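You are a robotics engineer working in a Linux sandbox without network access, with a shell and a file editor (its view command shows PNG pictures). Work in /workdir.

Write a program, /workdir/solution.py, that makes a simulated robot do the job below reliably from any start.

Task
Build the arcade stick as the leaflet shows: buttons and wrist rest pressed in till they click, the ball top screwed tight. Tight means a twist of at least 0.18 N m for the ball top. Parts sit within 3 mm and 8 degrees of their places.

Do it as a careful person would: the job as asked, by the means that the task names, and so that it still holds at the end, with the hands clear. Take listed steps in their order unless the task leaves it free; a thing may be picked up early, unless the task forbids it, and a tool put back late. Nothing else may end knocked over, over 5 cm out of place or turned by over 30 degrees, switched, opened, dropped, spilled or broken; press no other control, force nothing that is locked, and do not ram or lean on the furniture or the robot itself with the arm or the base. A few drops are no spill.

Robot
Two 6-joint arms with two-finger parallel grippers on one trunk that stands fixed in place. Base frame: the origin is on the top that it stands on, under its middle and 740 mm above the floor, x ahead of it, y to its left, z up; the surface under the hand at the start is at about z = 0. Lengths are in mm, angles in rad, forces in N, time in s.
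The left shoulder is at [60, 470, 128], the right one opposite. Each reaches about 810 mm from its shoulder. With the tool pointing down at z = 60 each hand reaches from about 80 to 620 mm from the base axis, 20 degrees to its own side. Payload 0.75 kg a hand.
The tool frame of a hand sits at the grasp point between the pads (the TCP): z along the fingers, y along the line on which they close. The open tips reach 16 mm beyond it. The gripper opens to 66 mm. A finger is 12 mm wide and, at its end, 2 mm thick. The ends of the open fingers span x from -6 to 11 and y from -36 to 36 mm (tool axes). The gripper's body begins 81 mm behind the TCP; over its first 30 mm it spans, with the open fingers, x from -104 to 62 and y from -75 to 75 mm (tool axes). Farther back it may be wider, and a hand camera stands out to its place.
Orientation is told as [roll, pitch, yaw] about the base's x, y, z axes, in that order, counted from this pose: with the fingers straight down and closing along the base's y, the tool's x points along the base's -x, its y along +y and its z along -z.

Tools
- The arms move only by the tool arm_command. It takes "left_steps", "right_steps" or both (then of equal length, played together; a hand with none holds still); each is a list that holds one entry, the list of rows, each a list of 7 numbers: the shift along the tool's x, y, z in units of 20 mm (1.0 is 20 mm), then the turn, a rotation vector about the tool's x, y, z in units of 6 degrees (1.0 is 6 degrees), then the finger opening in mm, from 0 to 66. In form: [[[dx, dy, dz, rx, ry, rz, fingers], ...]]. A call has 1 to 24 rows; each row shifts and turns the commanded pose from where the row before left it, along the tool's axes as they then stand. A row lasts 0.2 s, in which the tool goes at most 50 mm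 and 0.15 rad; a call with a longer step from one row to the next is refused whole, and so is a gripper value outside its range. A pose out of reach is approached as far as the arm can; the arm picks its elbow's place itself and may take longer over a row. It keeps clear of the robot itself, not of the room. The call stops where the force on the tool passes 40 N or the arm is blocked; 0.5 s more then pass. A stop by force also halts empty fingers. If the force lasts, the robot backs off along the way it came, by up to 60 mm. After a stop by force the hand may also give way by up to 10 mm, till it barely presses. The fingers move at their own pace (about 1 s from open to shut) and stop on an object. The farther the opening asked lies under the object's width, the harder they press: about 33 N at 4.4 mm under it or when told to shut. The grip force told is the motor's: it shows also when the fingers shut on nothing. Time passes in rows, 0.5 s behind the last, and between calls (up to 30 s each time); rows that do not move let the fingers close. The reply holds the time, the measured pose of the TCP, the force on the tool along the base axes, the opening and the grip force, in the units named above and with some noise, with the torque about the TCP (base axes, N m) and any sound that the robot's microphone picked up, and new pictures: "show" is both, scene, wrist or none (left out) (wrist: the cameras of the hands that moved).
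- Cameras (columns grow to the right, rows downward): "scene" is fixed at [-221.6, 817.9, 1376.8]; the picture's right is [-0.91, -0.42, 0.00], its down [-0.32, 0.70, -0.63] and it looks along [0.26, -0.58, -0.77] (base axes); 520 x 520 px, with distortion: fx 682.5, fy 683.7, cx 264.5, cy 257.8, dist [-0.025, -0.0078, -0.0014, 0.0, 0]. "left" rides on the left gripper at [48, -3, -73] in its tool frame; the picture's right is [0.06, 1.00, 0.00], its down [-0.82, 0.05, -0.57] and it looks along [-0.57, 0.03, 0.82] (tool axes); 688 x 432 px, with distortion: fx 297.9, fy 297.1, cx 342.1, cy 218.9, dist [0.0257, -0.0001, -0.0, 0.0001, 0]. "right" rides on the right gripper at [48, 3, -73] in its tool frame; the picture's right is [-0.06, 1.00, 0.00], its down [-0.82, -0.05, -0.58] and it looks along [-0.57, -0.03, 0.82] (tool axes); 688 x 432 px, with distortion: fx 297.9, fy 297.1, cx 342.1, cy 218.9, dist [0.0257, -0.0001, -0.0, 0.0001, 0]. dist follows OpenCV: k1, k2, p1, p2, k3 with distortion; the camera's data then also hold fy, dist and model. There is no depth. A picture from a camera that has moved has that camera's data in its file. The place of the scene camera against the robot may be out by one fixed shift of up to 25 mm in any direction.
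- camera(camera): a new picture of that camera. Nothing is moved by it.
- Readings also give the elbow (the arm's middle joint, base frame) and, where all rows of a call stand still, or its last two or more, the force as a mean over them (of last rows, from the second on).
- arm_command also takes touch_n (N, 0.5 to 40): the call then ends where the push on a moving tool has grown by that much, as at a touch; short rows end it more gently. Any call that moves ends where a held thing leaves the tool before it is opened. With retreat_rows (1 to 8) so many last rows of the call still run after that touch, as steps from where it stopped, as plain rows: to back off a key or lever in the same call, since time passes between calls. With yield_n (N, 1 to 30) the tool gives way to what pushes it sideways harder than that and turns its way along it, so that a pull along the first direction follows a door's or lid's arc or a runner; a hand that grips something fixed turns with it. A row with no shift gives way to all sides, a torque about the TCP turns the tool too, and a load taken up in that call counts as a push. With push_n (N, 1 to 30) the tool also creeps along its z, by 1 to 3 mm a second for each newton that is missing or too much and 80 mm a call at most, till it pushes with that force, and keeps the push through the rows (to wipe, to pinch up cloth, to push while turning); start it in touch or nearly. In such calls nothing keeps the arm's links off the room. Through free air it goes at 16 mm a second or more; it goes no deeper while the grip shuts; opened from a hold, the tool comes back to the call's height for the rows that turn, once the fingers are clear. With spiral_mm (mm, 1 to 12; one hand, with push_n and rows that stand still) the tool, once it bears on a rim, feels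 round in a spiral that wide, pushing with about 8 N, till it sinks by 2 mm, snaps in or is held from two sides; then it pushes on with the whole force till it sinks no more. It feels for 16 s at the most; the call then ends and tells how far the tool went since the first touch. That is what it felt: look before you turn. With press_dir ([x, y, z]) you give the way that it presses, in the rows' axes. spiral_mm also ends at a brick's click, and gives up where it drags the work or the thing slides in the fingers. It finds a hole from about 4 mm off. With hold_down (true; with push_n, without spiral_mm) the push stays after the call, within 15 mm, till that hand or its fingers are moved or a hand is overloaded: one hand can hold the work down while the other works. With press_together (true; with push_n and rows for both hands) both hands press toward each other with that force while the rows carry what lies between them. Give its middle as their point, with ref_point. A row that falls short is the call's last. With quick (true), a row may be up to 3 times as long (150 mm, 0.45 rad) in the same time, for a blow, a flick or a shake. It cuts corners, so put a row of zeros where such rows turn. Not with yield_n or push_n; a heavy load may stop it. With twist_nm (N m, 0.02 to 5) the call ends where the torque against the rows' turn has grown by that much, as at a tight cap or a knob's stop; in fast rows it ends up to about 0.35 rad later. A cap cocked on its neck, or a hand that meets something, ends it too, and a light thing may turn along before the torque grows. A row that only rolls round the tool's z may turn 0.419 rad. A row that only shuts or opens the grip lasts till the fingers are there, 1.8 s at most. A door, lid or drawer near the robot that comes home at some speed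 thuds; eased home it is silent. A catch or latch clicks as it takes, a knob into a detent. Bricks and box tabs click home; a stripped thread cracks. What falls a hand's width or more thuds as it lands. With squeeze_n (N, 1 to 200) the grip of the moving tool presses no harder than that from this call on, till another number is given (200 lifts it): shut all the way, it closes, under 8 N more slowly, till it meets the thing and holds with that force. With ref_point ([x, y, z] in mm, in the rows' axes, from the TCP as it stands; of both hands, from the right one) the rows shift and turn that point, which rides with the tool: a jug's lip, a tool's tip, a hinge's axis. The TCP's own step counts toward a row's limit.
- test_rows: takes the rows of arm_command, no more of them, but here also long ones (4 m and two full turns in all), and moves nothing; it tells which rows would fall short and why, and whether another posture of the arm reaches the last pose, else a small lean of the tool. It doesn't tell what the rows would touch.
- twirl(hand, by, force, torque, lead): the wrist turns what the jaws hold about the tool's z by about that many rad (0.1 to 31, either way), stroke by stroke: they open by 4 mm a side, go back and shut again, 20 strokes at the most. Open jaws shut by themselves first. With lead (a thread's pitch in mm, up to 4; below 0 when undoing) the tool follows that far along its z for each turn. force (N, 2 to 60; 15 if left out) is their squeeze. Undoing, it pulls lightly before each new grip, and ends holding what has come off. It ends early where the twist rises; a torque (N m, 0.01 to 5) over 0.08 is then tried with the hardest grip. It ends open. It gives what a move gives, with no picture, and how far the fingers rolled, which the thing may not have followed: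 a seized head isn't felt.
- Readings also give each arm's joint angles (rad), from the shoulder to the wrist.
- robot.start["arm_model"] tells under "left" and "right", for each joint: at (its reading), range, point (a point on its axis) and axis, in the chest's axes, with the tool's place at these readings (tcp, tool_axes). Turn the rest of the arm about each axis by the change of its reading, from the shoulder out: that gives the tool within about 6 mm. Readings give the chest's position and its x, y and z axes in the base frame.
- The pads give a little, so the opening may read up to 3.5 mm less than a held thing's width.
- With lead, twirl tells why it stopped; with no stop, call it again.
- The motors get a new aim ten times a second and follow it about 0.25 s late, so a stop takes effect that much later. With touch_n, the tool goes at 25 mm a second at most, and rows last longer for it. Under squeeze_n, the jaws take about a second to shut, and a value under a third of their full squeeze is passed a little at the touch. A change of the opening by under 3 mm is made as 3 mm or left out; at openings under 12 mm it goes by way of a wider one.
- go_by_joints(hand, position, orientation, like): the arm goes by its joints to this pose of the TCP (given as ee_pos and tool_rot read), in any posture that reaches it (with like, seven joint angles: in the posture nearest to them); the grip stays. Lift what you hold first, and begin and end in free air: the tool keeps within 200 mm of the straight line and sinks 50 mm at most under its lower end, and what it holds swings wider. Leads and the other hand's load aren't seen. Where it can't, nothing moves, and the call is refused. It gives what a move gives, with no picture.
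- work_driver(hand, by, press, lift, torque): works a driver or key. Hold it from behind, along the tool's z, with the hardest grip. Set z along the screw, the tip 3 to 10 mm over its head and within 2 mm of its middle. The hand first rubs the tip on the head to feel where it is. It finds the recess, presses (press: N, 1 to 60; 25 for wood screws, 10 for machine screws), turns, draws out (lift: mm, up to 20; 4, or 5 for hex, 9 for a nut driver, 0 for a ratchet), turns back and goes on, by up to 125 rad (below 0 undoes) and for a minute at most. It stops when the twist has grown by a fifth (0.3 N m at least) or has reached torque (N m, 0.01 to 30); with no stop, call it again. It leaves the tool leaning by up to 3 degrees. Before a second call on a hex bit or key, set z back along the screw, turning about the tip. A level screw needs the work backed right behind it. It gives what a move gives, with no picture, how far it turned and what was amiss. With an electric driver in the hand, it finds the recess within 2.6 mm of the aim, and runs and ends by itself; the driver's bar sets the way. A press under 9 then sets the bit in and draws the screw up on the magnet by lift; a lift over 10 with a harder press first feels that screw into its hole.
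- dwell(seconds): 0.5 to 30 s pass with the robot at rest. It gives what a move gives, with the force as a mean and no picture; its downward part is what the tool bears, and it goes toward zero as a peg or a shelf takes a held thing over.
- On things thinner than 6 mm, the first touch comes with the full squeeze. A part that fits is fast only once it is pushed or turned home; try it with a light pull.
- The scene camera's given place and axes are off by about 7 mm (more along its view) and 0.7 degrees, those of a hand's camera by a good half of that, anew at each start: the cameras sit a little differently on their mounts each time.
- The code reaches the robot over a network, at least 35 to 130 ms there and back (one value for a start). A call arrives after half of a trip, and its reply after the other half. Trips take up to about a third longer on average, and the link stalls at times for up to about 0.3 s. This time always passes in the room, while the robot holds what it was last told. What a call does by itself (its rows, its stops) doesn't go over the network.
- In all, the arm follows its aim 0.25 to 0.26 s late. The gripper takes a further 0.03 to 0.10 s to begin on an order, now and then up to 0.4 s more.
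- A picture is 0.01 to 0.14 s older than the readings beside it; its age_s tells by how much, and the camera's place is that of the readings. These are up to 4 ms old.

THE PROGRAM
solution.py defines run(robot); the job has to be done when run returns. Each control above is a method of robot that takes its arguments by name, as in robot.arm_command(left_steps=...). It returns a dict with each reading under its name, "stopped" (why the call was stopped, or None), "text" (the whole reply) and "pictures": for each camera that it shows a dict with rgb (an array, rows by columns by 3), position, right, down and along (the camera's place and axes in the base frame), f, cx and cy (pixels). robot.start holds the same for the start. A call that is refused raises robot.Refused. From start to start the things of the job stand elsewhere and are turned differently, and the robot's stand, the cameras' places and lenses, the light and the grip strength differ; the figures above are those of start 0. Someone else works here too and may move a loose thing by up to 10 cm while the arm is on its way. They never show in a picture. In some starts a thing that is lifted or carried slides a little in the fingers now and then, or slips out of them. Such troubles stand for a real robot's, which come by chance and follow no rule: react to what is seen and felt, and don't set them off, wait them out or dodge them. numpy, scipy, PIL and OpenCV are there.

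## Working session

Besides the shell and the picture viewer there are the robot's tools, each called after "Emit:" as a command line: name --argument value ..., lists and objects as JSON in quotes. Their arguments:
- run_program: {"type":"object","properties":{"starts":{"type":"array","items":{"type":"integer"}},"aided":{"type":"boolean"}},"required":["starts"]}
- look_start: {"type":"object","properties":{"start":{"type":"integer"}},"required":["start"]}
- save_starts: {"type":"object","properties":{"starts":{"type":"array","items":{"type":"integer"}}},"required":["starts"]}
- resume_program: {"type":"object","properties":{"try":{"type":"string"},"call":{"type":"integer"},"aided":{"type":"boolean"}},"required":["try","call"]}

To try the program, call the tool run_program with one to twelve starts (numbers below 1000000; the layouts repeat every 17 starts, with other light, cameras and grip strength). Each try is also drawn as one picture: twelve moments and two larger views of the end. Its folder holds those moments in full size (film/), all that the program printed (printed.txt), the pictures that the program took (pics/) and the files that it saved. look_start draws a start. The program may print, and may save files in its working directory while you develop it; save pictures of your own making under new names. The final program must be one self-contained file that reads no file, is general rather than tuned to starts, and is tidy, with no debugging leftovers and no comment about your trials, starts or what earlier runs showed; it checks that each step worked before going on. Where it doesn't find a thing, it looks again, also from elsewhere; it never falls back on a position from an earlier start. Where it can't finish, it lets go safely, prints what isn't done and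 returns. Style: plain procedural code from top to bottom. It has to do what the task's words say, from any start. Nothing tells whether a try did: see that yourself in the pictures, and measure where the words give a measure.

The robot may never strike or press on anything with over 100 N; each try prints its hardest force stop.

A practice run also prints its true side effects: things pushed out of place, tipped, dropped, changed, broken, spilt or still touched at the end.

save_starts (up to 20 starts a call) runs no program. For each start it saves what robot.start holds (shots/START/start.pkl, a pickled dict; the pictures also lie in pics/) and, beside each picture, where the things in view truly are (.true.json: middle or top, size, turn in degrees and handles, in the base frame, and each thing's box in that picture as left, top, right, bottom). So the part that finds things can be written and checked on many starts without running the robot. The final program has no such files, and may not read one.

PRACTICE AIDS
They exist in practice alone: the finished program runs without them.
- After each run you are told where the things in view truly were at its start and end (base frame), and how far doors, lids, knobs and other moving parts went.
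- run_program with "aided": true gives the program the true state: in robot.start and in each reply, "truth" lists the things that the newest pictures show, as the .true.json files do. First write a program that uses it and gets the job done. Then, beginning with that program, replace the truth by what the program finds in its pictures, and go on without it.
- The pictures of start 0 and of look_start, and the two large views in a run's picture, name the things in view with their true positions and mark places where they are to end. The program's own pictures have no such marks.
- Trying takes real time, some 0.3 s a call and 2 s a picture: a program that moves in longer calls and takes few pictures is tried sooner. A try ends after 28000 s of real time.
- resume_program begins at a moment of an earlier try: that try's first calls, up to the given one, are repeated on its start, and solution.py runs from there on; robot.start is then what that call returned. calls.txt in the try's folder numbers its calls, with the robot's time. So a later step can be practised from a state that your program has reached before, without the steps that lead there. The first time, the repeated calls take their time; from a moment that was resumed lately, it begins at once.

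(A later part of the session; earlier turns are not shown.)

```bash
cd /workdir; cat dev/src/40*.py dev/src/50*.py
```

```text
# ---------------------------------------------------------------- the case

# The case's frame lies in the middle of its top, x along its length with the lever on the left.
CASE_TOP = 50.0
CASE_HALF = np.array([130.0, 90.0])
BOX_CORNERS = np.array([(-1, -1, 0), (1, -1, 0), (1, 1, 0), (-1, 1, 0)]) * np.r_[CASE_HALF, 0]
LEVER = np.array([-78.0, 8.0, 0.0])
SHAFT_HEIGHT = 37.0
RECESS = np.array([0.0, -66.0, 0.0])
# The leaflet's buttons in its order: colour, place and radius of the hole.
BUTTONS = [("white", (-45, 67), 12), ("green", (-8, 67), 12),
           ("blue", (20, 16), 15), ("yellow", (54, 30), 15), ("red", (91, 30), 15),
           ("red", (14, -22), 15), ("blue", (49, -8), 15), ("yellow", (86, -8), 15)]


def case_edges():
    """Edges on the case's top: points, directions to their brighter side, and what they belong to."""
    points, normals, names = [], [], []

    def circle(name, centre, radius, count, sense):
        points.append(np.r_[centre[:2], 0] + radius * spokes(count))
        normals.append(sense * spokes(count))
        names.extend([name] * count)

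    def outline(name, corners, spacing, sense, trim):
        for start, end in zip(corners, np.roll(corners, -1, axis=0)):
            count = max(2, int(np.linalg.norm(end - start) / spacing))
            points.append(start + np.linspace(trim, 1 - trim, count)[:, None] * (end - start))
            normals.append(np.tile(sense * np.cross(unit(end - start), UP), (count, 1)))
            names.extend([name] * count)

    corners = np.array([(-1, -1, 0), (1, -1, 0), (1, 1, 0), (-1, 1, 0)], float)
    for index, (_, place, radius) in enumerate(BUTTONS):
        circle(f"hole {index}", place, radius - 0.22, 24, 1)
    circle("ring", LEVER, 38.8, 48, 1)
    circle("ring", LEVER, 40.9, 48, -1)
    for way in spokes(8):
        across = 4 * np.cross(UP, way)
        outline("mark", LEVER + np.array([27.4 * way - across, 36.4 * way, 27.4 * way + across]), 9, -1, 0.35)
    for corner in corners:
        circle("mark", corner * (119.2, 79.2, 0), 2.95, 6, -1)
    outline("recess", RECESS + corners * (99.9, 14.95, 0), 6, 1, 0.06)
    outline("rim", corners * np.r_[CASE_HALF, 0], 8, 1, 0.09)
    return np.vstack(points), np.vstack(normals), np.array(names)


def fit_case(view, case, searches, parts=()):
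    """Fits the case's edges from a guess of its pose; gives the pose, the matched edges and their share."""
    image = colours(view)
    shade, orange = np.sqrt(image.mean(axis=2)) / 4, (image[..., 0] - image[..., 2]) / 80
    in_sight = clear_of_fingers(view) & ~cover(view, [(part["kind"], view["tool"] @ part["hold"])
                                                     for part in parts if part["hold"] is not None])
    built = [part for part in parts if part["built"]]
    clear = in_sight & ~cover(view, [(part["kind"], case @ pose(part["seat"])) for part in built])
    caps = [part for part in built if part["kind"] in GROOVES
            and np.linalg.norm(carry(case, part["seat"]) - view["camera"][:3, 3]) < 190]
    points, bright, names = case_edges()
    eye = carry(inverse(case), view["camera"][:3, 3])
    usable = ~((names == "rim") & (((eye - points) * bright).sum(axis=1) > 0))
    points, bright, names = points[usable], bright[usable], names[usable]
    pivot = pose(carry(inverse(case), view["tool"][:3, 3]) * (1, 1, 0))
    guess, change = case @ pivot, np.zeros(6)

    def placed(values):
        return nudged(guess, values) @ inverse(pivot)

    for search in searches:
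        case = placed(change)
        pixels, normals = edge_normals(view, carry(case, points), np.cross(bright, UP) @ case[:3, :3].T)
        offsets = np.arange(-search, search + 0.1, 0.5)
        strength = np.where((names == "ring")[:, None], rises(orange, pixels, normals, offsets),
                            rises(shade, pixels, normals, offsets))
        offset, height = peaks(strength, offsets)
        shown = inside(clear, pixels)
        good = shown & (height > 0.05)
        edges, count = (points[good], (pixels + normals * offset[:, None])[good], normals[good]), shown.sum()
        for cap in caps:
            (spots, found, across), more = match_cap(view, cap, case @ pose(cap["seat"]), offsets, in_sight)
            edges, count = joined(edges, (spots + cap["seat"], found, across)), count + more
        change = robust_fit(lambda values: misses(view, edges, frame=placed(values)),
                            lambda values: values * (0.3, 0.3, 1, 1.5, 1.5, 0.6) * (0.3 if search > 4 else 1.0), change, max(search / 6, 0.35))
    close = np.abs(misses(view, edges, frame=placed(change))) < 0.9
    return placed(change), tuple(part[close] for part in edges), close.sum() / max(count, 1)


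def guess_case(views):
    """A rough pose of the case: a dark slab with an orange ring, sought in the views laid out level."""
    dark, ring = np.zeros((2, *MAP_SHAPE), np.float32)
    for view in views:
        image, known = level_map(view, colours(view), CASE_TOP)
        red, green, blue = image.transpose(2, 0, 1) + 4
        dark += known * np.where(blue > 0.88 * red, np.where(green < 170, 1.0, 0.0), -1.0)
        thin = cv2.morphologyEx((red - green) / (red + green), cv2.MORPH_TOPHAT, np.ones((4, 4), np.uint8))
        ring += known * np.clip(thin - 0.04, 0, 0.1) * 10

    def slab_and_ring(along, across):
        beyond = np.maximum(np.abs(along) - CASE_HALF[0], np.abs(across) - CASE_HALF[1])
        return [np.where(beyond < 0, 1.0, np.where(beyond < 25, -1.0, 0.0)),
                6 * np.exp(-0.5 * ((np.hypot(along - LEVER[0], across - LEVER[1]) - 40) / 12) ** 2)]

    return shifted(best_placement([dark, ring], slab_and_ring, 195, range(0, 360, 4))[1], CASE_TOP * UP)


def seek_case(view, case, parts=()):
    """Fits the case where its guessed pose or the camera's may be far out; None if it is not seen."""
    tool = pose(view["tool"][:3, 3])
    tries = [np.zeros(6)] + [sign * step for step in np.diag([14, 14, 0, 4, 4, 6])[[0, 1, 3, 4, 5]] for sign in (1, -1)]
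    for change in tries:
        fit = fit_case(view, nudged(tool, change) @ inverse(tool) @ case, (24, 18, 12, 8, 5, 3, 2, 2), parts)
        if fit[2] > 0.6 and len(fit[1][0]) > 130:
            return fit
    return None


def find_finger_edges(view, search):
    points, tangents = finger_edges(view["width"])
    pixels, normals = edge_normals(view, points, tangents, view["mount"])
    offsets = np.arange(-search, search + 0.1, 0.5)
    offset, height = peaks(rises(np.sqrt(colours(view).mean(axis=2)) / 4, pixels, normals, offsets), offsets)
    good = (height > 0.3) & inside(np.ones(view["picture"]["rgb"].shape[:2], bool), pixels)
    return points[good], (pixels + normals * offset[:, None])[good], normals[good]


def renew_views(views):
    for view in views:
        view["mount"] = view["arm"]["mount"]
        view["tool"] = forward(view["arm"], view["joints"] + view["arm"]["offsets"])[0]
        view["camera"] = view["tool"] @ view["mount"]


def calibrate_mount(arm, views):
    """Finds where the camera sits on the hand from the fingers' outline."""
    shift = np.zeros(3)
    for search in (36, 24, 14, 8, 4, 2):
        for view in views:
            view["fingers"] = find_finger_edges(view, search)
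        shift = robust_fit(lambda by: np.concatenate([misses(view, view["fingers"], shifted(arm["given_mount"], by))
                                                      for view in views]),
                           lambda by: by / 2, shift, max(search / 5, 0.4))
        arm["mount"] = shifted(arm["given_mount"], shift)
        renew_views(views)


def calibrate(arms, views, case):
    """Finds the joints' offsets, the cameras' mounts and the case's pose that explain all matched edges."""
    def unpack(values):
        mounts = {arm["name"]: (np.radians(part[:6]), nudged(arm["given_mount"], part[6:]))
                  for arm, part in zip(arms, values[3:].reshape(-1, 12))}
        return flat_pose(values[0], values[1], CASE_TOP, np.radians(values[2])), mounts

    def errors(values):
        frame, mounts = unpack(values)
        result = [values[3:] / np.tile([3, 1.5, 1.5, 3, 3, 3, 4, 4, 4, 0.3, 0.3, 0.3], len(arms))]
        for view in views:
            offsets, mount = mounts[view["arm"]["name"]]
            result.append(misses(view, view["fingers"], mount) / 2)
            if "edges" in view:
                camera = forward(view["arm"], view["joints"] + offsets)[0] @ mount
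                result.append(misses(view, view["edges"], camera, frame) / 2.5)
        return np.concatenate(result)

    start = [case[0, 3], case[1, 3], np.degrees(yaw_of(case))]
    for arm in arms:
        start += [*np.degrees(arm["offsets"]), *(arm["mount"] - arm["given_mount"])[:3, 3], 0, 0, 0]
    case, mounts = unpack(least_squares(errors, start, loss="soft_l1", f_scale=0.5, max_nfev=30).x)
    for arm in arms:
        arm["offsets"], arm["mount"] = mounts[arm["name"]]
    renew_views(views)
    return case


# ---------------------------------------------------------------- the parts

BALL = 17.5
# A part's frame lies in its middle with z up as it is built in. Round parts: (radius, z) along the outline.
PROFILES = {
    "arcade button": [(14.3, -12.2), (16.5, 4.0), (16.5, 7.4), (12.4, 11.4), (8.0, 12.2)],
    "menu button": [(11.3, -12.2), (13.5, 4.0), (13.5, 7.4), (9.4, 11.4), (6.0, 12.2)],
    "sleeve": [(6.5, -13.4), (6.5, 13.4)],
    "dust disc": [(19.0, -1.0), (19.0, 1.0)],
    "ball top": [(BALL * np.cos(angle), max(BALL * np.sin(angle), -16.0)) for angle in np.radians(range(-85, 90, 10))],
}
CLOUDS = {kind: np.vstack([radius * spokes(60) + z * UP for radius, z in profile]) for kind, profile in PROFILES.items()}
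# The radius and the height of the dark line round a button's cap.
GROOVES, GROOVE_HEIGHT = {"arcade button": 12.8, "menu button": 9.8}, 7.4
REST_HALF = np.array([99.5, 14.5, 8.0])
BOARD_HALF = np.array([95.0, 28.0, 6.0])
PEG_SHOULDER, PEG_TOP, PEG_SPACING = 27.0, 34.0, 62.0
CLOUDS["wrist rest"] = np.array(list(product((-1, 1), repeat=3))) * REST_HALF
# Mixes of red, green and blue in which each colour stands out from wood and from the case.
MIXES = {"red": (1, -1, 0), "orange": (1, -1, 0), "yellow": (0.4, 0.5, -1.2), "green": (-1, 1.4, -0.4),
         "blue": (-0.8, 0, 1), "white": (-0.3, 0, 1), "black": (-0.5, -0.5, 0)}


def hull(kind, spacing=7):
    """Points on a part's surface."""
    if kind == "wrist rest":
        return np.array(list(product(np.linspace(-1, 1, 15), (-1, 1), (-1, 1)))) * REST_HALF
    return CLOUDS[kind][::spacing]


def colour_mask(view, colour):
    image = colours(view)
    red, green, blue = image.transpose(2, 0, 1)
    total = red + green + blue + 20
    if colour == "white":
        return (blue > 0.745 * red) & (green > 0.88 * red) & (blue < 1.1 * red) & (total > np.where(blue < 0.93 * red, 280, 520))
    if colour == "black":
        return (total < 0.55 * cv2.morphologyEx(total, cv2.MORPH_CLOSE, np.ones((45, 45), np.uint8))) & (total < 200)
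    return {"red": (red - np.maximum(green, blue) > 0.27 * total) & (green - blue < 0.09 * total),
            "orange": (red - green > 0.17 * total) & (green - blue > 0.07 * total),
            "yellow": (np.minimum(red, green) - blue > 0.21 * total) & (red - green < 0.17 * total),
            "green": green - np.maximum(red, blue) > 0.09 * total,
            "blue": blue - np.maximum(red, green) > 0.13 * total}[colour]


def layers(view, colour):
    """The picture in the colour's mix, the colour's mask and the mask of what the fingers leave clear."""
    if colour not in view["layers"]:
        clear = clear_of_fingers(view, 2)
        view["layers"][colour] = (colours(view) @ np.float32(MIXES[colour]), colour_mask(view, colour) & clear, clear)
    return view["layers"][colour]


def log_shade(view):
    if "shade" not in view["layers"]:
        view["layers"]["shade"] = np.log(colours(view).sum(axis=2) + 20)
    return view["layers"]["shade"]


def rest_outline(view, frame):
    """Points of the wrist rest's orange pad that make its outline, and the direction of each edge."""
    shoulder = np.array([(0.0, 0.5)] + [(2.5 * np.cos(a) - 2.5, 5.5 + 2.5 * np.sin(a)) for a in np.radians(np.arange(0, 91, 15))])
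    points, tangents = [], []
    for across, along, count in ((1, 0, 22), (0, 1, 6)):
        for side, station in product((1, -1), np.linspace(-1, 1, count) * (REST_HALF[along] - 6)):
            section = np.zeros((len(shoulder), 3))
            section[:, along], section[:, across] = station, side * (REST_HALF[across] - (0.8, 0.4)[across] + shoulder[:, 0])
            section[:, 2] = shoulder[:, 1]
            points.append(section)
            tangents.append(np.cross(UP, side * np.eye(3)[across]))
    points = np.array(points)
    normals = edge_normals(view, carry(frame, points[:, -1]), -np.array(tangents) @ frame[:3, :3].T)[1]
    reach = (project(view, carry(frame, points)).reshape(len(points), -1, 2) * normals[:, None]).sum(axis=2)
    return points[np.arange(len(points)), reach.argmax(axis=1)], normals


def outline(view, kind, frame):
    """Points of a part that make its outline in a view, and the outward normals there."""
    if kind == "wrist rest":
        return rest_outline(view, frame)
    cloud, normals = CLOUDS[kind], spokes(48)[:, :2]
    if kind in GROOVES and "held" not in view and angle_between(view["camera"][:3, 3] - frame[:3, 3], frame[:3, 2]) < 1.15:
        # A button's sides lie in shade.
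        cloud = cloud[cloud[:, 2] > 5]
    points = cloud[(project(view, carry(frame, cloud)) @ normals.T).argmax(axis=0)]
    if kind == "sleeve":
        flanks = np.flatnonzero(points[:, 2] != np.roll(points[:, 2], 1))
        points = np.vstack([points[::2]] + [points[flanks] * (1, 1, share) for share in np.linspace(-0.8, 0.8, 10)])
        normals = np.vstack([normals[::2]] + [normals[flanks]] * 10)
    return points, normals


def unblocked(view, points, colour=None):
    """Which points neither the case nor the wrist rest hides; black ones are also lost before the case's walls."""
    result = np.ones(len(points), bool)
    for frame, half in view.get("blocks", ()):
        eye, ends = carry(inverse(frame), view["camera"][:3, 3]), carry(inverse(frame), points)
        crossings = np.array([(side * half - eye) / (ends - eye + 1e-9) for side in (-1, 1)])
        enter, leave = crossings.min(axis=0).max(axis=1), crossings.max(axis=0).min(axis=1)
        before = (1 - enter) * np.linalg.norm(ends - eye, axis=1) < 5
        if colour == "black" and half is not REST_HALF:
            before &= crossings.min(axis=0).argmax(axis=1) == 2
        result &= (enter > leave) | before | (np.abs(ends) < half).all(axis=1)
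    return result


def cover(view, things):
    """Mask of the pixels that parts, given by kind and pose, cover."""
    mask = np.zeros(view["picture"]["rgb"].shape[:2], np.uint8)
    for kind, frame in things:
        pixels = project(view, carry(frame, hull(kind, 1) * (1 + 2 / np.abs(CLOUDS[kind]).max(axis=0))))
< truncated lines 283-285 >
...ask > 0


def match_groove(view, kind, frame, offsets, clear):
    """Matches the near half of the dark line round a button's cap; gives the matched edges and how many points show."""
    ways = spokes(48)[spokes(48) @ unit(carry(inverse(frame), view["camera"][:3, 3]) * (1, 1, 0)) > 0.1]
    points = GROOVES[kind] * ways + GROOVE_HEIGHT * UP
    pixels, normals = edge_normals(view, carry(frame, points), np.cross(ways, UP) @ frame[:3, :3].T)
    before, line, after = (sample(log_shade(view), pixels[:, None] + normals[:, None] * (offsets + by)[:, None])
                           for by in (-2.5, 0, 2.5))
    offset, depth = peaks((before + after) / 2 - line - np.abs(before - after) / 3, offsets)
    good = inside(clear, pixels) & (depth > 0.06)
    return (points[good], (pixels + normals * offset[:, None])[good], normals[good]), inside(clear, pixels).sum()


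def match_colour(view, colour, frame, points, normals, offsets, clear):
    """Matches points of a part's outline to where its colour ends; gives the matched edges and how many points show."""
    pixels = project(view, carry(frame, points))
    offset, height = peaks(-rises(layers(view, colour)[0], pixels, normals, offsets), offsets)
    found = pixels + normals * offset[:, None]
    shown = inside(clear, pixels + normals) & inside(clear, pixels - normals)
    shown &= unblocked(view, carry(frame, points), colour)
    good = shown & inside(clear, found + normals) & (height > 6)
    return (points[good], found[good], normals[good]), shown.sum()


def match_cap(view, part, frame, offsets, clear):
    """Matches the far half of a built-in button's outline, where no shade blurs it."""
    points, normals = (values[::2] for values in outline(view, part["kind"], frame))
    far = points @ unit(carry(inverse(frame), view["camera"][:3, 3]) * (1, 1, 0)) < 5
    return match_colour(view, part["colour"], frame, points[far], normals[far], offsets, clear)


def match_outline(view, part, frame, search):
    """Matches a part's outline, and a held button's groove too."""
    offsets, clear = np.arange(-search, search + 0.1, 0.5), layers(view, part["colour"])[2]
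    edges, shown = match_colour(view, part["colour"], frame, *outline(view, part["kind"], frame), offsets, clear)
    if "held" in view and part["kind"] in GROOVES:
        line, count = match_groove(view, part["kind"], frame, offsets, clear)
        return joined(edges, line), shown + count
    return edges, shown


def fit_part(views, part, frame, slack, searches):
    """Fits a part's outline in the views; slack tells how far (mm, degrees) its pose may be from the guess.

    Gives the pose and, for each view, how many points of the outline fit and how many show."""
    free, change = np.flatnonzero(slack), np.zeros(np.count_nonzero(slack))

    def placed(values):
        return nudged(frame, np.eye(6)[free].T @ values)

    for search in searches:
        matches = [match_outline(view, part, placed(change), search) for view in views]

        def errors(values):
            moved = placed(values)
            return np.concatenate([misses(view, edges, frame=moved) for view, (edges, _) in zip(views, matches)])

        change = robust_fit(errors, lambda values: 2 * values / np.array(slack)[free], change, max(search / 5, 0.5))
    return placed(change), np.array([((np.abs(misses(view, edges, frame=placed(change))) < 1.0).sum(), shown)
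                                     for view, (edges, shown) in zip(views, matches)])


def filling(view, part, frame):
    """The share of a part's silhouette that has its colour, less that of a band round it."""
    _, mask, clear = layers(view, part["colour"])
    points, normals = outline(view, part["kind"], frame)
    shown = unblocked(view, carry(frame, points), part["colour"])
    pixels, normals, middle = project(view, carry(frame, points))[shown], normals[shown], project(view, frame[:3, 3])
    inner = np.vstack([middle + share * (pixels - 1.5 * normals - middle) for share in (0.55, 0.7, 0.85)])
    shares = [inside(mask, spots).sum() / max(inside(clear, spots).sum(), 1) for spots in (inner, pixels + 4 * normals)]
    return shares[0] - shares[1]


def lying(kind, spot, floor, axis):
    """The pose of a part with this axis that rests over a spot on a floor."""
    axes = turn_onto(UP, unit(np.array(axis, float)))
    return pose((spot[0], spot[1], floor - (CLOUDS[kind] @ axes.T)[:, 2].min()), axes)


def has_heading(kind, frame):
    """Whether a resting part's outline changes as it turns on the table."""
    return kind == "wrist rest" or (kind != "ball top" and abs(frame[2, 2]) < 0.7)


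def showing(views, part, frame):
    """The views in which a part at this pose would show, the nearest first."""
    spots = carry(frame, 8 * spokes(8))
    views = [view for view in views
             if (inside(layers(view, part["colour"])[2], project(view, spots), 6) & unblocked(view, spots)).mean() > 0.6]
    if part["kind"] == "sleeve":
        # Seen nearly end on, the sleeve's glossy flank mirrors the table.
        views = [view for view in views if abs(unit(view["camera"][:3, 3] - frame[:3, 3]) @ frame[:3, 2]) < 0.93] or views
    return sorted(views, key=lambda view: np.linalg.norm(view["camera"][:3, 3] - frame[:3, 3]))[:4]


def groove(view, frame):
    """How much darker the line is where an arcade button's cap would meet its rim."""
    eye = carry(inverse(frame), view["camera"][:3, 3])
    ways = spokes(36)[spokes(36) @ unit(eye * (1, 1, 0)) > -0.2]
    points = ways[:, None] * np.arange(7.0, 16.6, 0.5)[:, None] + GROOVE_HEIGHT * UP
    shade = sample(log_shade(view), project(view, carry(frame, points)).reshape(len(ways), -1, 2))
    dips = np.minimum(np.maximum.accumulate(shade, axis=1), np.maximum.accumulate(shade[:, ::-1], axis=1)[:, ::-1]) - shade
    return np.percentile(dips[:, 5:].max(axis=1), 35)


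def judge(views, part, frame):
    """Fits a resting part from a guess of its pose; gives a mark for the fit, 1 at best, and the pose."""
    views = showing(views, part, frame)
    likely = [view for view in views if filling(view, part, frame) > 0.15]
    if len(likely) < max(1, min(2, len(views) - 1)):
        return 0.0, frame
    turns, marks = has_heading(part["kind"], frame), []
    slack = (10, 10, 0.2 if part["kind"] == "wrist rest" else 1.5, 0, 0, 20 * turns)
    frame = fit_part(likely, part, frame, slack, (18, 12, 7, 4, 2.5)[0 if part["kind"] == "sleeve" and turns else 2:])[0]
    for view in likely:
        own, ((fit, shown),) = fit_part([view], part, frame, (2, 2, 0, 0, 0, turns), (3, 2))
        marks.append(fit / (shown + 3) * max(filling(view, part, own), 0) ** 0.5)
    mark = sum(sorted(marks)[-2:]) / min(len(views), 2)
    if part["colour"] == "red" and frame[2, 2] > 0.7:
        grooved = np.mean([min(groove(view, frame), 0.2) for view in likely]) > 0.085
        mark *= 1.0 if grooved == (part["kind"] == "arcade button") else 0.6
    return mark, frame


def blobs(world, view, part):
    """The middles of the patches in a view that have a part's colour and about its size."""
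    mask = layers(view, part["colour"])[1].astype(np.uint8)
    if part["colour"] == "black":
        # The case's walls and the shade at their foot are black too.
        for ends in zip(BOX_CORNERS, np.roll(BOX_CORNERS, 1, axis=0)):
            wall = project(view, carry(world["case"], [*ends, *(1.05 * np.array(ends[::-1]) - CASE_TOP * UP)]))
            if (wall > -1e4).all():
                cv2.fillConvexPoly(mask, wall.astype(np.int32), 0)
        mask = cv2.morphologyEx(mask, cv2.MORPH_CLOSE, np.ones((5, 5), np.uint8))
    mask = cv2.morphologyEx(mask, cv2.MORPH_OPEN, np.ones((3, 3), np.uint8))
    _, _, stats, middles = cv2.connectedComponentsWithStats(mask)
    reach = np.linalg.norm(at_height(view, middles, 15.0) - view["camera"][:3, 3], axis=1) / view["picture"]["f"]
    share = stats[:, cv2.CC_STAT_AREA] * reach ** 2 / np.ptp(CLOUDS[part["kind"]][:, 0]) ** 2
    return middles[1:][(share[1:] > 0.2) & (share[1:] < 6)]


def open_seats(world, part):
    """The poses in which a part would lie loose in the seats that fit it."""
    return [world["case"] @ pose(other["seat"] + max(other["proud"], 0.5) * UP) for other in world["parts"]
            if other["kind"] == part["kind"] and not other["built"]]


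def floor_under(world, spot, part):
    """The height of what a part at this spot stands on: the table, the case, a seat, the wrist rest or a peg."""
    rest = world["rest"]["frame"]
    for seat in open_seats(world, part):
        if np.linalg.norm(seat[:2, 3] - spot[:2]) < 5:
            return carry(seat, CLOUDS[part["kind"]])[:, 2].min()
    if part["kind"] == "dust disc" and abs(spot[2] - PEG_SHOULDER) < 8:
        return PEG_SHOULDER
    if part["kind"] != "wrist rest" and rest is not None and (np.abs(carry(inverse(rest), spot)[:2]) < REST_HALF[:2]).all():
        return rest[2, 3] + REST_HALF[2]
    return CASE_TOP * (np.abs(carry(inverse(world["case"]), spot)[:2]) < CASE_HALF).all()


def guesses(world, views, part, upset):
    """Poses that a part might have at the patches of its colour: upright, or upset."""
    kind, tried = part["kind"], []
    axes = [UP] + upset * {"sleeve": [*spokes(12)[:6]], "ball top": [], "dust disc": []}.get(kind, [-UP, *spokes(12) + 0.12 * UP])
    floors = (0.0, 2 * REST_HALF[2], CASE_TOP) + (PEG_SHOULDER,) * (kind == "dust disc")
    for view, floor in product(views, floors):
        for pixel, axis in product(blobs(world, view, part), axes):
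            height = lying(kind, UP, floor, axis)[2, 3]
            spot = at_height(view, pixel, height)[0]
            if abs(floor_under(world, spot, part) - floor) > 5 or not within_job(world, spot):
                continue
            if floor == CASE_TOP and at_seat(world, spot, part):
                continue
            if not any(np.linalg.norm(spot - other) < 5 and way is axis for other, way in tried):
                tried.append((spot, axis))
                yield lying(kind, spot, floor, axis)


def at_seat(world, spot, part):
    """Whether a spot lies over a built-in part or, for a black part, over any of the case's dark hollows."""
    local = carry(inverse(world["case"]), spot)[:2]
    return any((np.abs(local - other["seat"][:2]) < (REST_HALF[:2] + 4 if other is world["rest"] else 15)).all()
               for other in world["parts"] if other["built"] or part["colour"] == "black")


def within_job(world, spot):
    """Whether a spot is in the arms' reach and clear of the leaflet and of other work."""
    column, row = np.round((spot[:2] - MAP_CORNER) / MAP_CELL).astype(int)
    return np.hypot(*spot[:2]) < 720 and 0 <= row < MAP_SHAPE[0] and 0 <= column < MAP_SHAPE[1] and world["clutter"][row, column] < 18


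def candidates(world, views, part, upset):
    """Marks and poses of what looks like a part in the views."""
    if part["kind"] == "wrist rest":
        return [judge(views, part, guess_rest(views))]
    seats = open_seats(world, part) if upset and any(other["built"] or "last seen" in other for other in world["parts"]) else []
    return [judge(views, part, frame) for frame in [*guesses(world, views, part, upset), *seats]]


def guess_rest(views):
    seen, known = np.zeros((2, *MAP_SHAPE), np.float32)
    for view in views:
        mask, clear = level_map(view, layers(view, "orange")[1].astype(np.float32), 13.0)
        seen, known = seen + mask * clear, known + clear
    return best_bar((seen - 0.3 * known) / (known + 0.2), REST_HALF)


def find_board(views):
    """The pose of the peg board, whose wood is redder than the table's."""
    tint, known = np.zeros((2, *MAP_SHAPE), np.float32)
    for view in views:
        image, clear = level_map(view, colours(view), 2 * BOARD_HALF[2])
        red, green, blue = image.transpose(2, 0, 1) + 2
        clear &= (blue < 0.73 * red) & (blue > 0.35 * red) & (green > 0.74 * red) & (green > 50)
        tint, known = tint + clear * (red - green) / (red + green), known + clear
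    tint /= known + 1e-3
    return best_bar(np.clip(tint - np.median(tint[known > 0]), 0, 0.035), BOARD_HALF)


def best_bar(evidence, half):
    """The pose on the table at which a box of this half size covers the most evidence and has the least round it."""
    def bar(along, across):
        beyond = np.maximum(np.abs(along) - half[0], np.abs(across) - half[1])
        return [np.where(beyond < 0, 1.0, np.where(beyond < 15, -1.0, 0.0))]

    return shifted(best_placement([evidence], bar, 120, range(0, 180, 2))[1], half[2] * UP)


def list_parts():
    """The parts in the leaflet's order, each with its seat in the case's frame."""
    parts = [(f"{colour} {kind}", kind, colour, (*place, -4.0), f"hole {index}")
             for index, (colour, place, radius) in enumerate(BUTTONS)
             for kind in ["arcade button" if radius > 13 else "menu button"]]
    parts += [("wrist rest", "wrist rest", "orange", RECESS + 4.0 * UP, "recess"),
              ("sleeve", "sleeve", "black", LEVER + 13.4 * UP, None),
              ("dust disc", "dust disc", "white", LEVER + 1.0 * UP, None),
              ("ball top", "ball top", "red", LEVER + 43.0 * UP, None)]
    return [{"name": name, "kind": kind, "colour": colour, "seat": np.array(seat, float), "edges": edges,
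             "frame": None, "hold": None, "built": False, "blocked": [], "proud": 0.0}
            for name, kind, colour, seat, edges in parts]


def mark_blocks(world, views):
    rest = world["rest"]["frame"]
    for view in views:
        view["blocks"] = [(shifted(world["case"], -CASE_TOP / 2 * UP), np.r_[CASE_HALF, CASE_TOP / 2])]
        view["blocks"] += [] if rest is None else [(rest, REST_HALF)]


def is_taken(world, colour, frame):
    """Whether a pose belongs to another part, or proved to be no part when seen from close by."""
    others = [part["frame"] for part in world["parts"] if part["colour"] == colour and part["frame"] is not None]
    return any(np.linalg.norm(other[:3, 3] - frame[:3, 3]) < 24 for other in others)


def find_parts(world, views, wanted):
    """Gives the wanted parts that have no pose the poses that fit best in the views."""
    for rests, upset, least in ((True, False, 0.4), (False, False, 0.62), (False, True, 0.5)):
        mark_blocks(world, views)
        missing = [part for part in wanted if part["frame"] is None and (part["kind"] == "wrist rest") == rests]
        found = [(mark * (1.0 if frame[2, 2] > 0.7 else 0.85), kind, colour, frame)
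                 for kind, colour in sorted({(part["kind"], part["colour"]) for part in missing})
                 for mark, frame in candidates(world, views, {"kind": kind, "colour": colour}, upset)]
        for mark, kind, colour, frame in sorted(found, key=lambda entry: -entry[0]):
            takers = [part for part in missing if part["frame"] is None and (part["kind"], part["colour"]) == (kind, colour)]
            if mark > least and takers and not is_taken(world, colour, frame):
                takers[0]["frame"] = frame
```

```bash
cd /workdir; cat dev/src/55*.py dev/src/60*.py
```

```text
# ---------------------------------------------------------------- room for the hands

LEAFLET_HALF, LEAFLET_DEPTH, LEAFLET_HEIGHT = 210.0, 195.0, 265.0
MARGINS = (0, 1, 2, 3, 5, 8)
WAYPOINTS = {"right": (290, -230, 100), "left": (290, 150, 100)}


def map_clutter(views, case):
    """A height map of what is not part of the job, and how far to the right the wall stands."""
    wood, paper, known = np.zeros((3, *MAP_SHAPE), np.float32)
    for view in views:
        image, clear = level_map(view, colours(view), 0.0)
        red, green, blue = image.transpose(2, 0, 1) + 2
        clear &= np.linalg.norm(MAP_SPOTS - view["camera"][:3, 3], axis=2) < 2.3 * view["camera"][2, 3]
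        wood += clear & (blue < 0.73 * red) & (blue > 0.45 * red) & (green > 0.8 * red) & (green > 50)
        paper += clear & (blue > 0.74 * red) & (green > 0.88 * red) & (green > 90)
        known += clear
    other = (wood < 0.3 * known) | (known == 0)
    other &= ~(np.abs(carry(inverse(case), MAP_SPOTS)[..., :2]) < CASE_HALF + 25).all(axis=2)
    other = cv2.medianBlur(other.astype(np.uint8), 11)
    for operation, size in ((cv2.MORPH_OPEN, 19), (cv2.MORPH_CLOSE, 31)):
        other = cv2.morphologyEx(other, operation, np.ones((size, size), np.uint8))
    heights = other * np.clip(cv2.distanceTransform(other, cv2.DIST_L2, 5) * MAP_CELL * 5 - 90, 20, 120)

    def foot(along, across):
        beyond = np.maximum(np.abs(along - 25) - 25, np.abs(across) - LEAFLET_HALF)
        return [1.0 * (beyond < 0), 1.0 * (beyond > 0) * (beyond < 15) * (along < 30) - (beyond < 0)]

    score, leaflet = best_placement([paper / (known + 0.1), wood / (known + 0.1)], foot, 235, range(-40, 41))
    if score > 800:
        along, across, _ = carry(inverse(leaflet), MAP_SPOTS).transpose(2, 0, 1)
        under = (along > 0) & (along < LEAFLET_DEPTH) & (np.abs(across) < LEAFLET_HALF + 3)
        heights[(along > -90) & (along < LEAFLET_DEPTH) & (np.abs(across) < LEAFLET_HALF + 90) & (paper > 0)] = 0
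        heights[(along > -90) & (along < 0) & (np.abs(across) < LEAFLET_HALF + 40)] = 0
        heights = np.where(under, np.minimum(2 * along + 8, LEAFLET_HEIGHT), heights)
    strip = (np.abs(MAP_SPOTS[0, :, 0] - 330) < 110)
    bare = wood[:, strip].sum(axis=1) > 0.5 * known[:, strip].sum(axis=1)
    wall = max(-MAP_SPOTS[np.argmax(np.convolve(bare, np.ones(5), "valid") == 5), 0, 1], 590.0)
    heights[(np.hypot(MAP_SPOTS[..., 0], MAP_SPOTS[..., 1]) < 42) | (MAP_SPOTS[..., 1] < 5 - wall)] = 600
    return heights, wall


def map_heights(world, without=None):
    """Height maps of all things but one part, widened by each of the margins."""
    heights = world["clutter"].copy()

    def add(frame, corners, top):
        cells = (carry(frame, corners)[:, :2] - MAP_CORNER) / MAP_CELL
        patch = cv2.fillConvexPoly(np.zeros(MAP_SHAPE, np.uint8), cv2.convexHull(np.round(16 * cells).astype(np.int32)), 1, shift=4)
        heights[patch > 0] = np.maximum(heights[patch > 0], top)

    add(world["case"], BOX_CORNERS, CASE_TOP)
    add(world["case"], LEVER + 4 * spokes(8), CASE_TOP + SHAFT_HEIGHT)
    add(world["board"], np.sign(BOX_CORNERS) * BOARD_HALF, 2 * BOARD_HALF[2])
    for peg in (-1, 1):
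        add(world["board"], 5 * spokes(8) + (peg * PEG_SPACING, 0, 0), PEG_TOP)
    for part in world["parts"]:
        frame = world["case"] @ pose(part["seat"]) if part["built"] else part["frame"]
        if part is not without and frame is not None:
            points = carry(frame, CLOUDS[part["kind"]])
            for top in np.unique(np.ceil(points[:, 2] / 4) * 4)[-3:]:
                add(pose(), points[points[:, 2] > top - 4], min(top, points[:, 2].max()))
    return [cv2.dilate(heights, cv2.getStructuringElement(cv2.MORPH_ELLIPSE, (2 * cells + 1,) * 2)) for cells in MARGINS]


def hand_points(opening):
    """Points on the hand's hull in the tool frame."""
    points = []
    for back, side, along, out in product((0, 6, 12, 20, 28, 38, 50, 65, 80), (1, -1), (0, 0.5, 1), (0, 1)):
        points.append(((1 - along) * (-1.5 - 0.36 * back) + along * (8.1 + 0.25 * back),
                       side * (opening / 2 + (2.7 + 0.4 * back if out else 0.1 * back)), 15.8 - back))
    for xs, ys, zs in (((-60, -30, 0, 31, 62), (-75, -50, -25, 0, 25, 50, 75), (-81, -111)),
                       ((-104, -82), (-50, -25, 0, 25, 50), (-95, -130)), ((40, 66), (-22, 0, 22), (-62,)),
                       ((-55, 55), (-45, 45), (-150, -200, -240))):
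        points += product(xs, ys, zs)
    return np.array(points, float)


def room_for(maps, points):
    """How many of the margins fit between these points and the things on the table."""
    cells = np.clip(np.round((points[:, :2] - MAP_CORNER) / MAP_CELL).astype(int), 0, np.array(MAP_SHAPE[::-1]) - 1)
    return sum((points[:, 2] > heights[cells[:, 1], cells[:, 0]]).all() for heights in maps)


def lifted(arm, frame, height):
    """A pose raised to a height, and drawn in or out as far as the arm's reach needs."""
    reach = wrist_reach(arm, frame) * (1, 1, 0)
    inward = unit(reach) * np.sign(340 - np.linalg.norm(reach))
    for back in range(0, 160, 8):
        goal = shifted(frame, max(height - frame[2, 3], 0) * UP + back * inward)
        if posture(arm, goal) is not None:
            return goal
    return None


def way_is_free(arm, maps, points, start, end):
    joints = [posture(arm, frame) + arm["offsets"] for frame in (start, end)]
    for frame in path_between(arm, *joints, 15.0):
        wrist = wrist_reach(arm, frame)
        if (room_for(maps[-2:], carry(frame, points) - 10 * UP) == 0
                or np.linalg.norm(wrist) > REACH + 10 or np.hypot(*wrist[:2]) < 90):
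            return False
    return True


def travel(world, arm, goal, part=None):
    """Takes the hand, with the part that it holds, up, across and down to a pose, no higher than it must."""
    maps, points, start = map_heights(world, part), hand_points(max(arm["width"], arm["grip"])), tool_pose(arm)
    if part is not None:
        points = np.vstack([points, carry(part["hold"], hull(part["kind"]))])
    if room_for(maps[:1], carry(goal, points)) == 0:
        return False
    waypoint = pose(WAYPOINTS[arm["name"]], tool_axes(0.0))
    for via, height in product(([], [waypoint]), range(int(min(start[2, 3], goal[2, 3])), 340, 15)):
        stops = [lifted(arm, frame, height) for frame in [start, *via, goal]]
        if all(stop is not None for stop in stops) and all(way_is_free(arm, maps, points, *leg) for leg in zip(stops, stops[1:])):
            for stop in stops + [goal]:
                if not np.allclose(stop, start, atol=0.01) and not move(arm, stop, 20.0 if stop is goal else 35.0):
                    withdraw(arm, 30 * UP)
                    return False
                start = stop
            return True
    return False


# ---------------------------------------------------------------- looking round

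# Places of the tool (x, y, z, yaw, pitch) from which each camera surveys its part of the table.
LOOKOUTS = {
    "right": [(350, -180, 270, -1.2, 0.35), (350, -110, 270, -1.2, 0.35), (210, -250, 270, -1.2, 0.35),
              (150, -250, 270, -0.6, 0.35), (210, -110, 270, 0.0, 0.35), (210, -320, 270, 0.6, 0.35)],
    "left": [(280, 240, 270, -0.6, 0.35), (280, 170, 270, 0.0, 0.35), (210, 100, 270, 0.0, 0.6),
             (210, 30, 270, 0.6, 0.35)],
}
VARIATIONS = (0.0, 1.0, -1.0)
PARKING = {"right": (300, -440, 250), "left": (280, 400, 260)}


def park(arm):
    rise(arm)
    move(arm, pose(PARKING[arm["name"]], tool_axes(0.0)))


def rise(arm):
    goal = lifted(arm, tool_pose(arm), TRAVEL_HEIGHT)
    if tool_pose(arm)[2, 3] < TRAVEL_HEIGHT - 15 and goal is not None:
        move(arm, goal, 25)


def facing(arm, spot, axes, distance):
    """The tool's pose with these axes at which its camera looks at a spot from a distance."""
    return pose(spot - axes @ (arm["mount"][:3, 3] + distance * arm["mount"][:3, 2]), axes)


def sweep(arm, variation=0.0):
    views = []
    rise(arm)
    for x, y, z, yaw, pitch in LOOKOUTS[arm["name"]]:
        place = (x + 30 * variation, y - 25 * variation, z - 30 * abs(variation))
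        goal = lifted(arm, pose(place, tool_axes(yaw + 0.7 * variation, pitch)), 0.0)
        if goal is not None and move(arm, goal):
            views.append(look(arm))
    return views


def balance_colours(arm, views):
    """Takes the camera's colour cast from the wood of the table."""
    seen = []
    for view in views:
        image, known = level_map(view, view["picture"]["rgb"], 0.0)
        seen.append(image[known & (np.abs(MAP_SPOTS[..., :2] - (260, -180)) < (180, 320)).all(axis=2)].astype(float))
    seen = np.vstack(seen) + 1
    wood = seen[(seen[:, 0] > 1.1 * seen[:, 2]) & (seen[:, 1] > 0.72 * seen[:, 0]) & (seen[:, 1] > 60)]
    arm["gains"] = np.array([1.13, 1.0, 0.72]) / np.median(wood / wood[:, 1:2], axis=0)


def look_at_case(arm, case, count):
    """Looks at the case from postures that differ as much as they can."""
    options, taken, views = [], [arm["joints"]], []
    for yaw, pitch, roll, distance in product(np.arange(-2.2, 1.9, 0.4), (-0.45, -0.2, 0.1, 0.4), (-0.2, 0.2), (230, 290, 360)):
        goal = facing(arm, case[:3, 3] + 25 * np.array([np.cos(yaw), np.sin(yaw), 0]), tool_axes(yaw, pitch, roll), distance)
        x, y, z = goal[:3, 3]
        if z > TRAVEL_HEIGHT - 15 and 100 < x < 400 and np.hypot(x, y) > 170:
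            joints = posture(arm, goal)
            if joints is not None and abs(joints[5]) < 2.0 and joints[2] < 2.3:
                options.append((goal, joints))
    while options and len(views) < count:
        goal, joints = max(options, key=lambda option: min(np.linalg.norm((option[1] - other) * (2, 2, 2, 2, 2, 1)) for other in taken))
        taken.append(joints)
        move(arm, goal)
        views.append(look(arm))
    return views


def match_case(arms, views, case):
    """Matches the case's edges in the views, the surest first, calibrating as it goes."""
    for view in sorted(views, key=lambda view: np.linalg.norm(project(view, case[:3, 3]) - (344, 170))):
        if view.get("tried") or not inside(np.ones((432, 688), bool), project(view, case[:3, 3]))[0]:
            continue
        fit, view["tried"] = seek_case(view, case), True
        if fit is not None:
            view["edges"] = fit[1]
            if not any("edges" in other for other in views if other is not view):
                case = flat_pose(fit[0][0, 3], fit[0][1, 3], CASE_TOP, yaw_of(fit[0]))
            case = calibrate(arms, views, case)
    return case


def survey(right, left):
    """Looks the table over with both hands and calibrates them; gives the views and the case's pose."""
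    for arm in (right, left):
        renew_aim(arm)
    park(left)
    for _ in range(4):
        views, case = [], None
        for arm in (right, left):
            arm["offsets"] = np.zeros(6)
            own = sweep(arm)
            calibrate_mount(arm, own)
            balance_colours(arm, own)
            case = guess_case(own) if case is None else case
            own += look_at_case(arm, case, 3)
            park(arm)
            calibrate_mount(arm, own)
            views += own
            case = match_case([right] if arm is right else [right, left], views, case)
        # A last look with the first hand shows whether the case stood still throughout.
        views += look_at_case(right, case, 1)
        views[-1]["fingers"] = find_finger_edges(views[-1], 2)
        case = match_case([right, left], views, case)
        matched = [view for view in views if "edges" in view]
        if ("edges" in views[-1] and all(sum(view["arm"] is arm for view in matched) > 1 for arm in (right, left))
                and all(np.mean(misses(view, view["edges"], frame=case) ** 2) < 3.5 for view in matched)):
            return views, case
        print("The views of the case do not agree; looking again.")
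    raise Unfinished("the case was not found")


def look_down_at(world, arm, spot, count):
    """Views of a spot from above, with the hand turned another way for each."""
    options, views, yaws = [], [], []
    for yaw, pitch, distance in product(YAWS[::2], (0.5, 0.25, 0.0, -0.3), (230, 300)):
        goal = facing(arm, spot, tool_axes(yaw, pitch), distance)
        cost = ease(arm, goal)
        if cost is not None:
            options.append((cost + 6 * (0.5 - pitch), yaw, goal))
    maps = map_heights(world)
    for _, yaw, goal in sorted(options, key=lambda option: option[0]):
        if (len(views) < count and all(abs(wrapped(yaw - other)) > 0.9 for other in yaws)
                and room_for(maps[-1:], carry(goal, hand_points(OPEN)) - 15 * UP) and travel(world, arm, goal)):
            yaws.append(yaw)
            views.append(look(arm))
    return views


def follow_case(world, views):
    """Keeps track of the case in views that should show it; tells whether one of them did."""
    views = [view for view in views if inside(clear_of_fingers(view), project(view, carry(world["case"], case_edges()[0]))).mean() > 0.4]
    for anew in (False, True):
        guess = guess_case(views) if anew and views else world["case"]
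        for view in views:
            fit = seek_case(view, guess, world["parts"])
            if fit is not None:
                if np.abs(carry(fit[0], BOX_CORNERS) - carry(world["case"], BOX_CORNERS))[:, :2].max() > 5:
                    world["case"] = flat_pose(fit[0][0, 3], fit[0][1, 3], CASE_TOP, yaw_of(fit[0]))
                return True
    return False


def make_way(world, arm):
    """Parks the other arm."""
    other = world["left"] if arm is world["right"] else world["right"]
    goal = pose(PARKING[other["name"]], tool_axes(0.0))
    if np.linalg.norm((tool_pose(other) - goal)[:3, 3]) > 20 and not travel(world, other, goal):
        park(other)


def look_all_over(world, variation):
    """Finds the case and the loose parts afresh with both hands; tells whether the case was seen."""
    views = []
    for arm in (world["left"], world["right"]):
        make_way(world, arm)
        arm["grip"] = OPEN
        views += sweep(arm, variation)
    seen = follow_case(world, views[::-1])
    world["board"] = find_board(views)
    loose = [part for part in world["parts"] if not part["built"]]
    for part in loose:
        part["frame"], part["blocked"] = None, []
    find_parts(world, views, loose)
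    return seen


def find_case_again(world):
    """Looks for a case that is no longer where it was."""
    if not any(look_all_over(world, variation) for variation in VARIATIONS):
        raise Unfinished("the case was not found again")
    world["case lost"] = False


def look_at_spots(world, part, spots, count):
    """Looks for a part from above each of the spots."""
    views = []
    for spot in spots:
        arm = world["right"] if spot[1] < 60 - 0.35 * spot[0] else world["left"]
        make_way(world, arm)
        arm["grip"] = OPEN
        views += look_down_at(world, arm, spot, count)
    follow_case(world, views)
    find_parts(world, views, [part])


def search(world, part):
    """Looks for a part round where it was last seen, then all over the table, close by the case and from elsewhere."""
    if "last seen" in part:
        look_at_spots(world, part, [part["last seen"]], 2)
    for variation in VARIATIONS:
        if part["frame"] is None:
            look_all_over(world, variation)
        if part["frame"] is None:
            ways = spokes(4) @ turn(0.5 * variation * UP).T
            look_at_spots(world, part, carry(world["case"], ways * (170, 130, 0)) * (1, 1, 0), 2)
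    if part["frame"] is None:
        raise Unfinished(f"the {part['name']} was not found")
```

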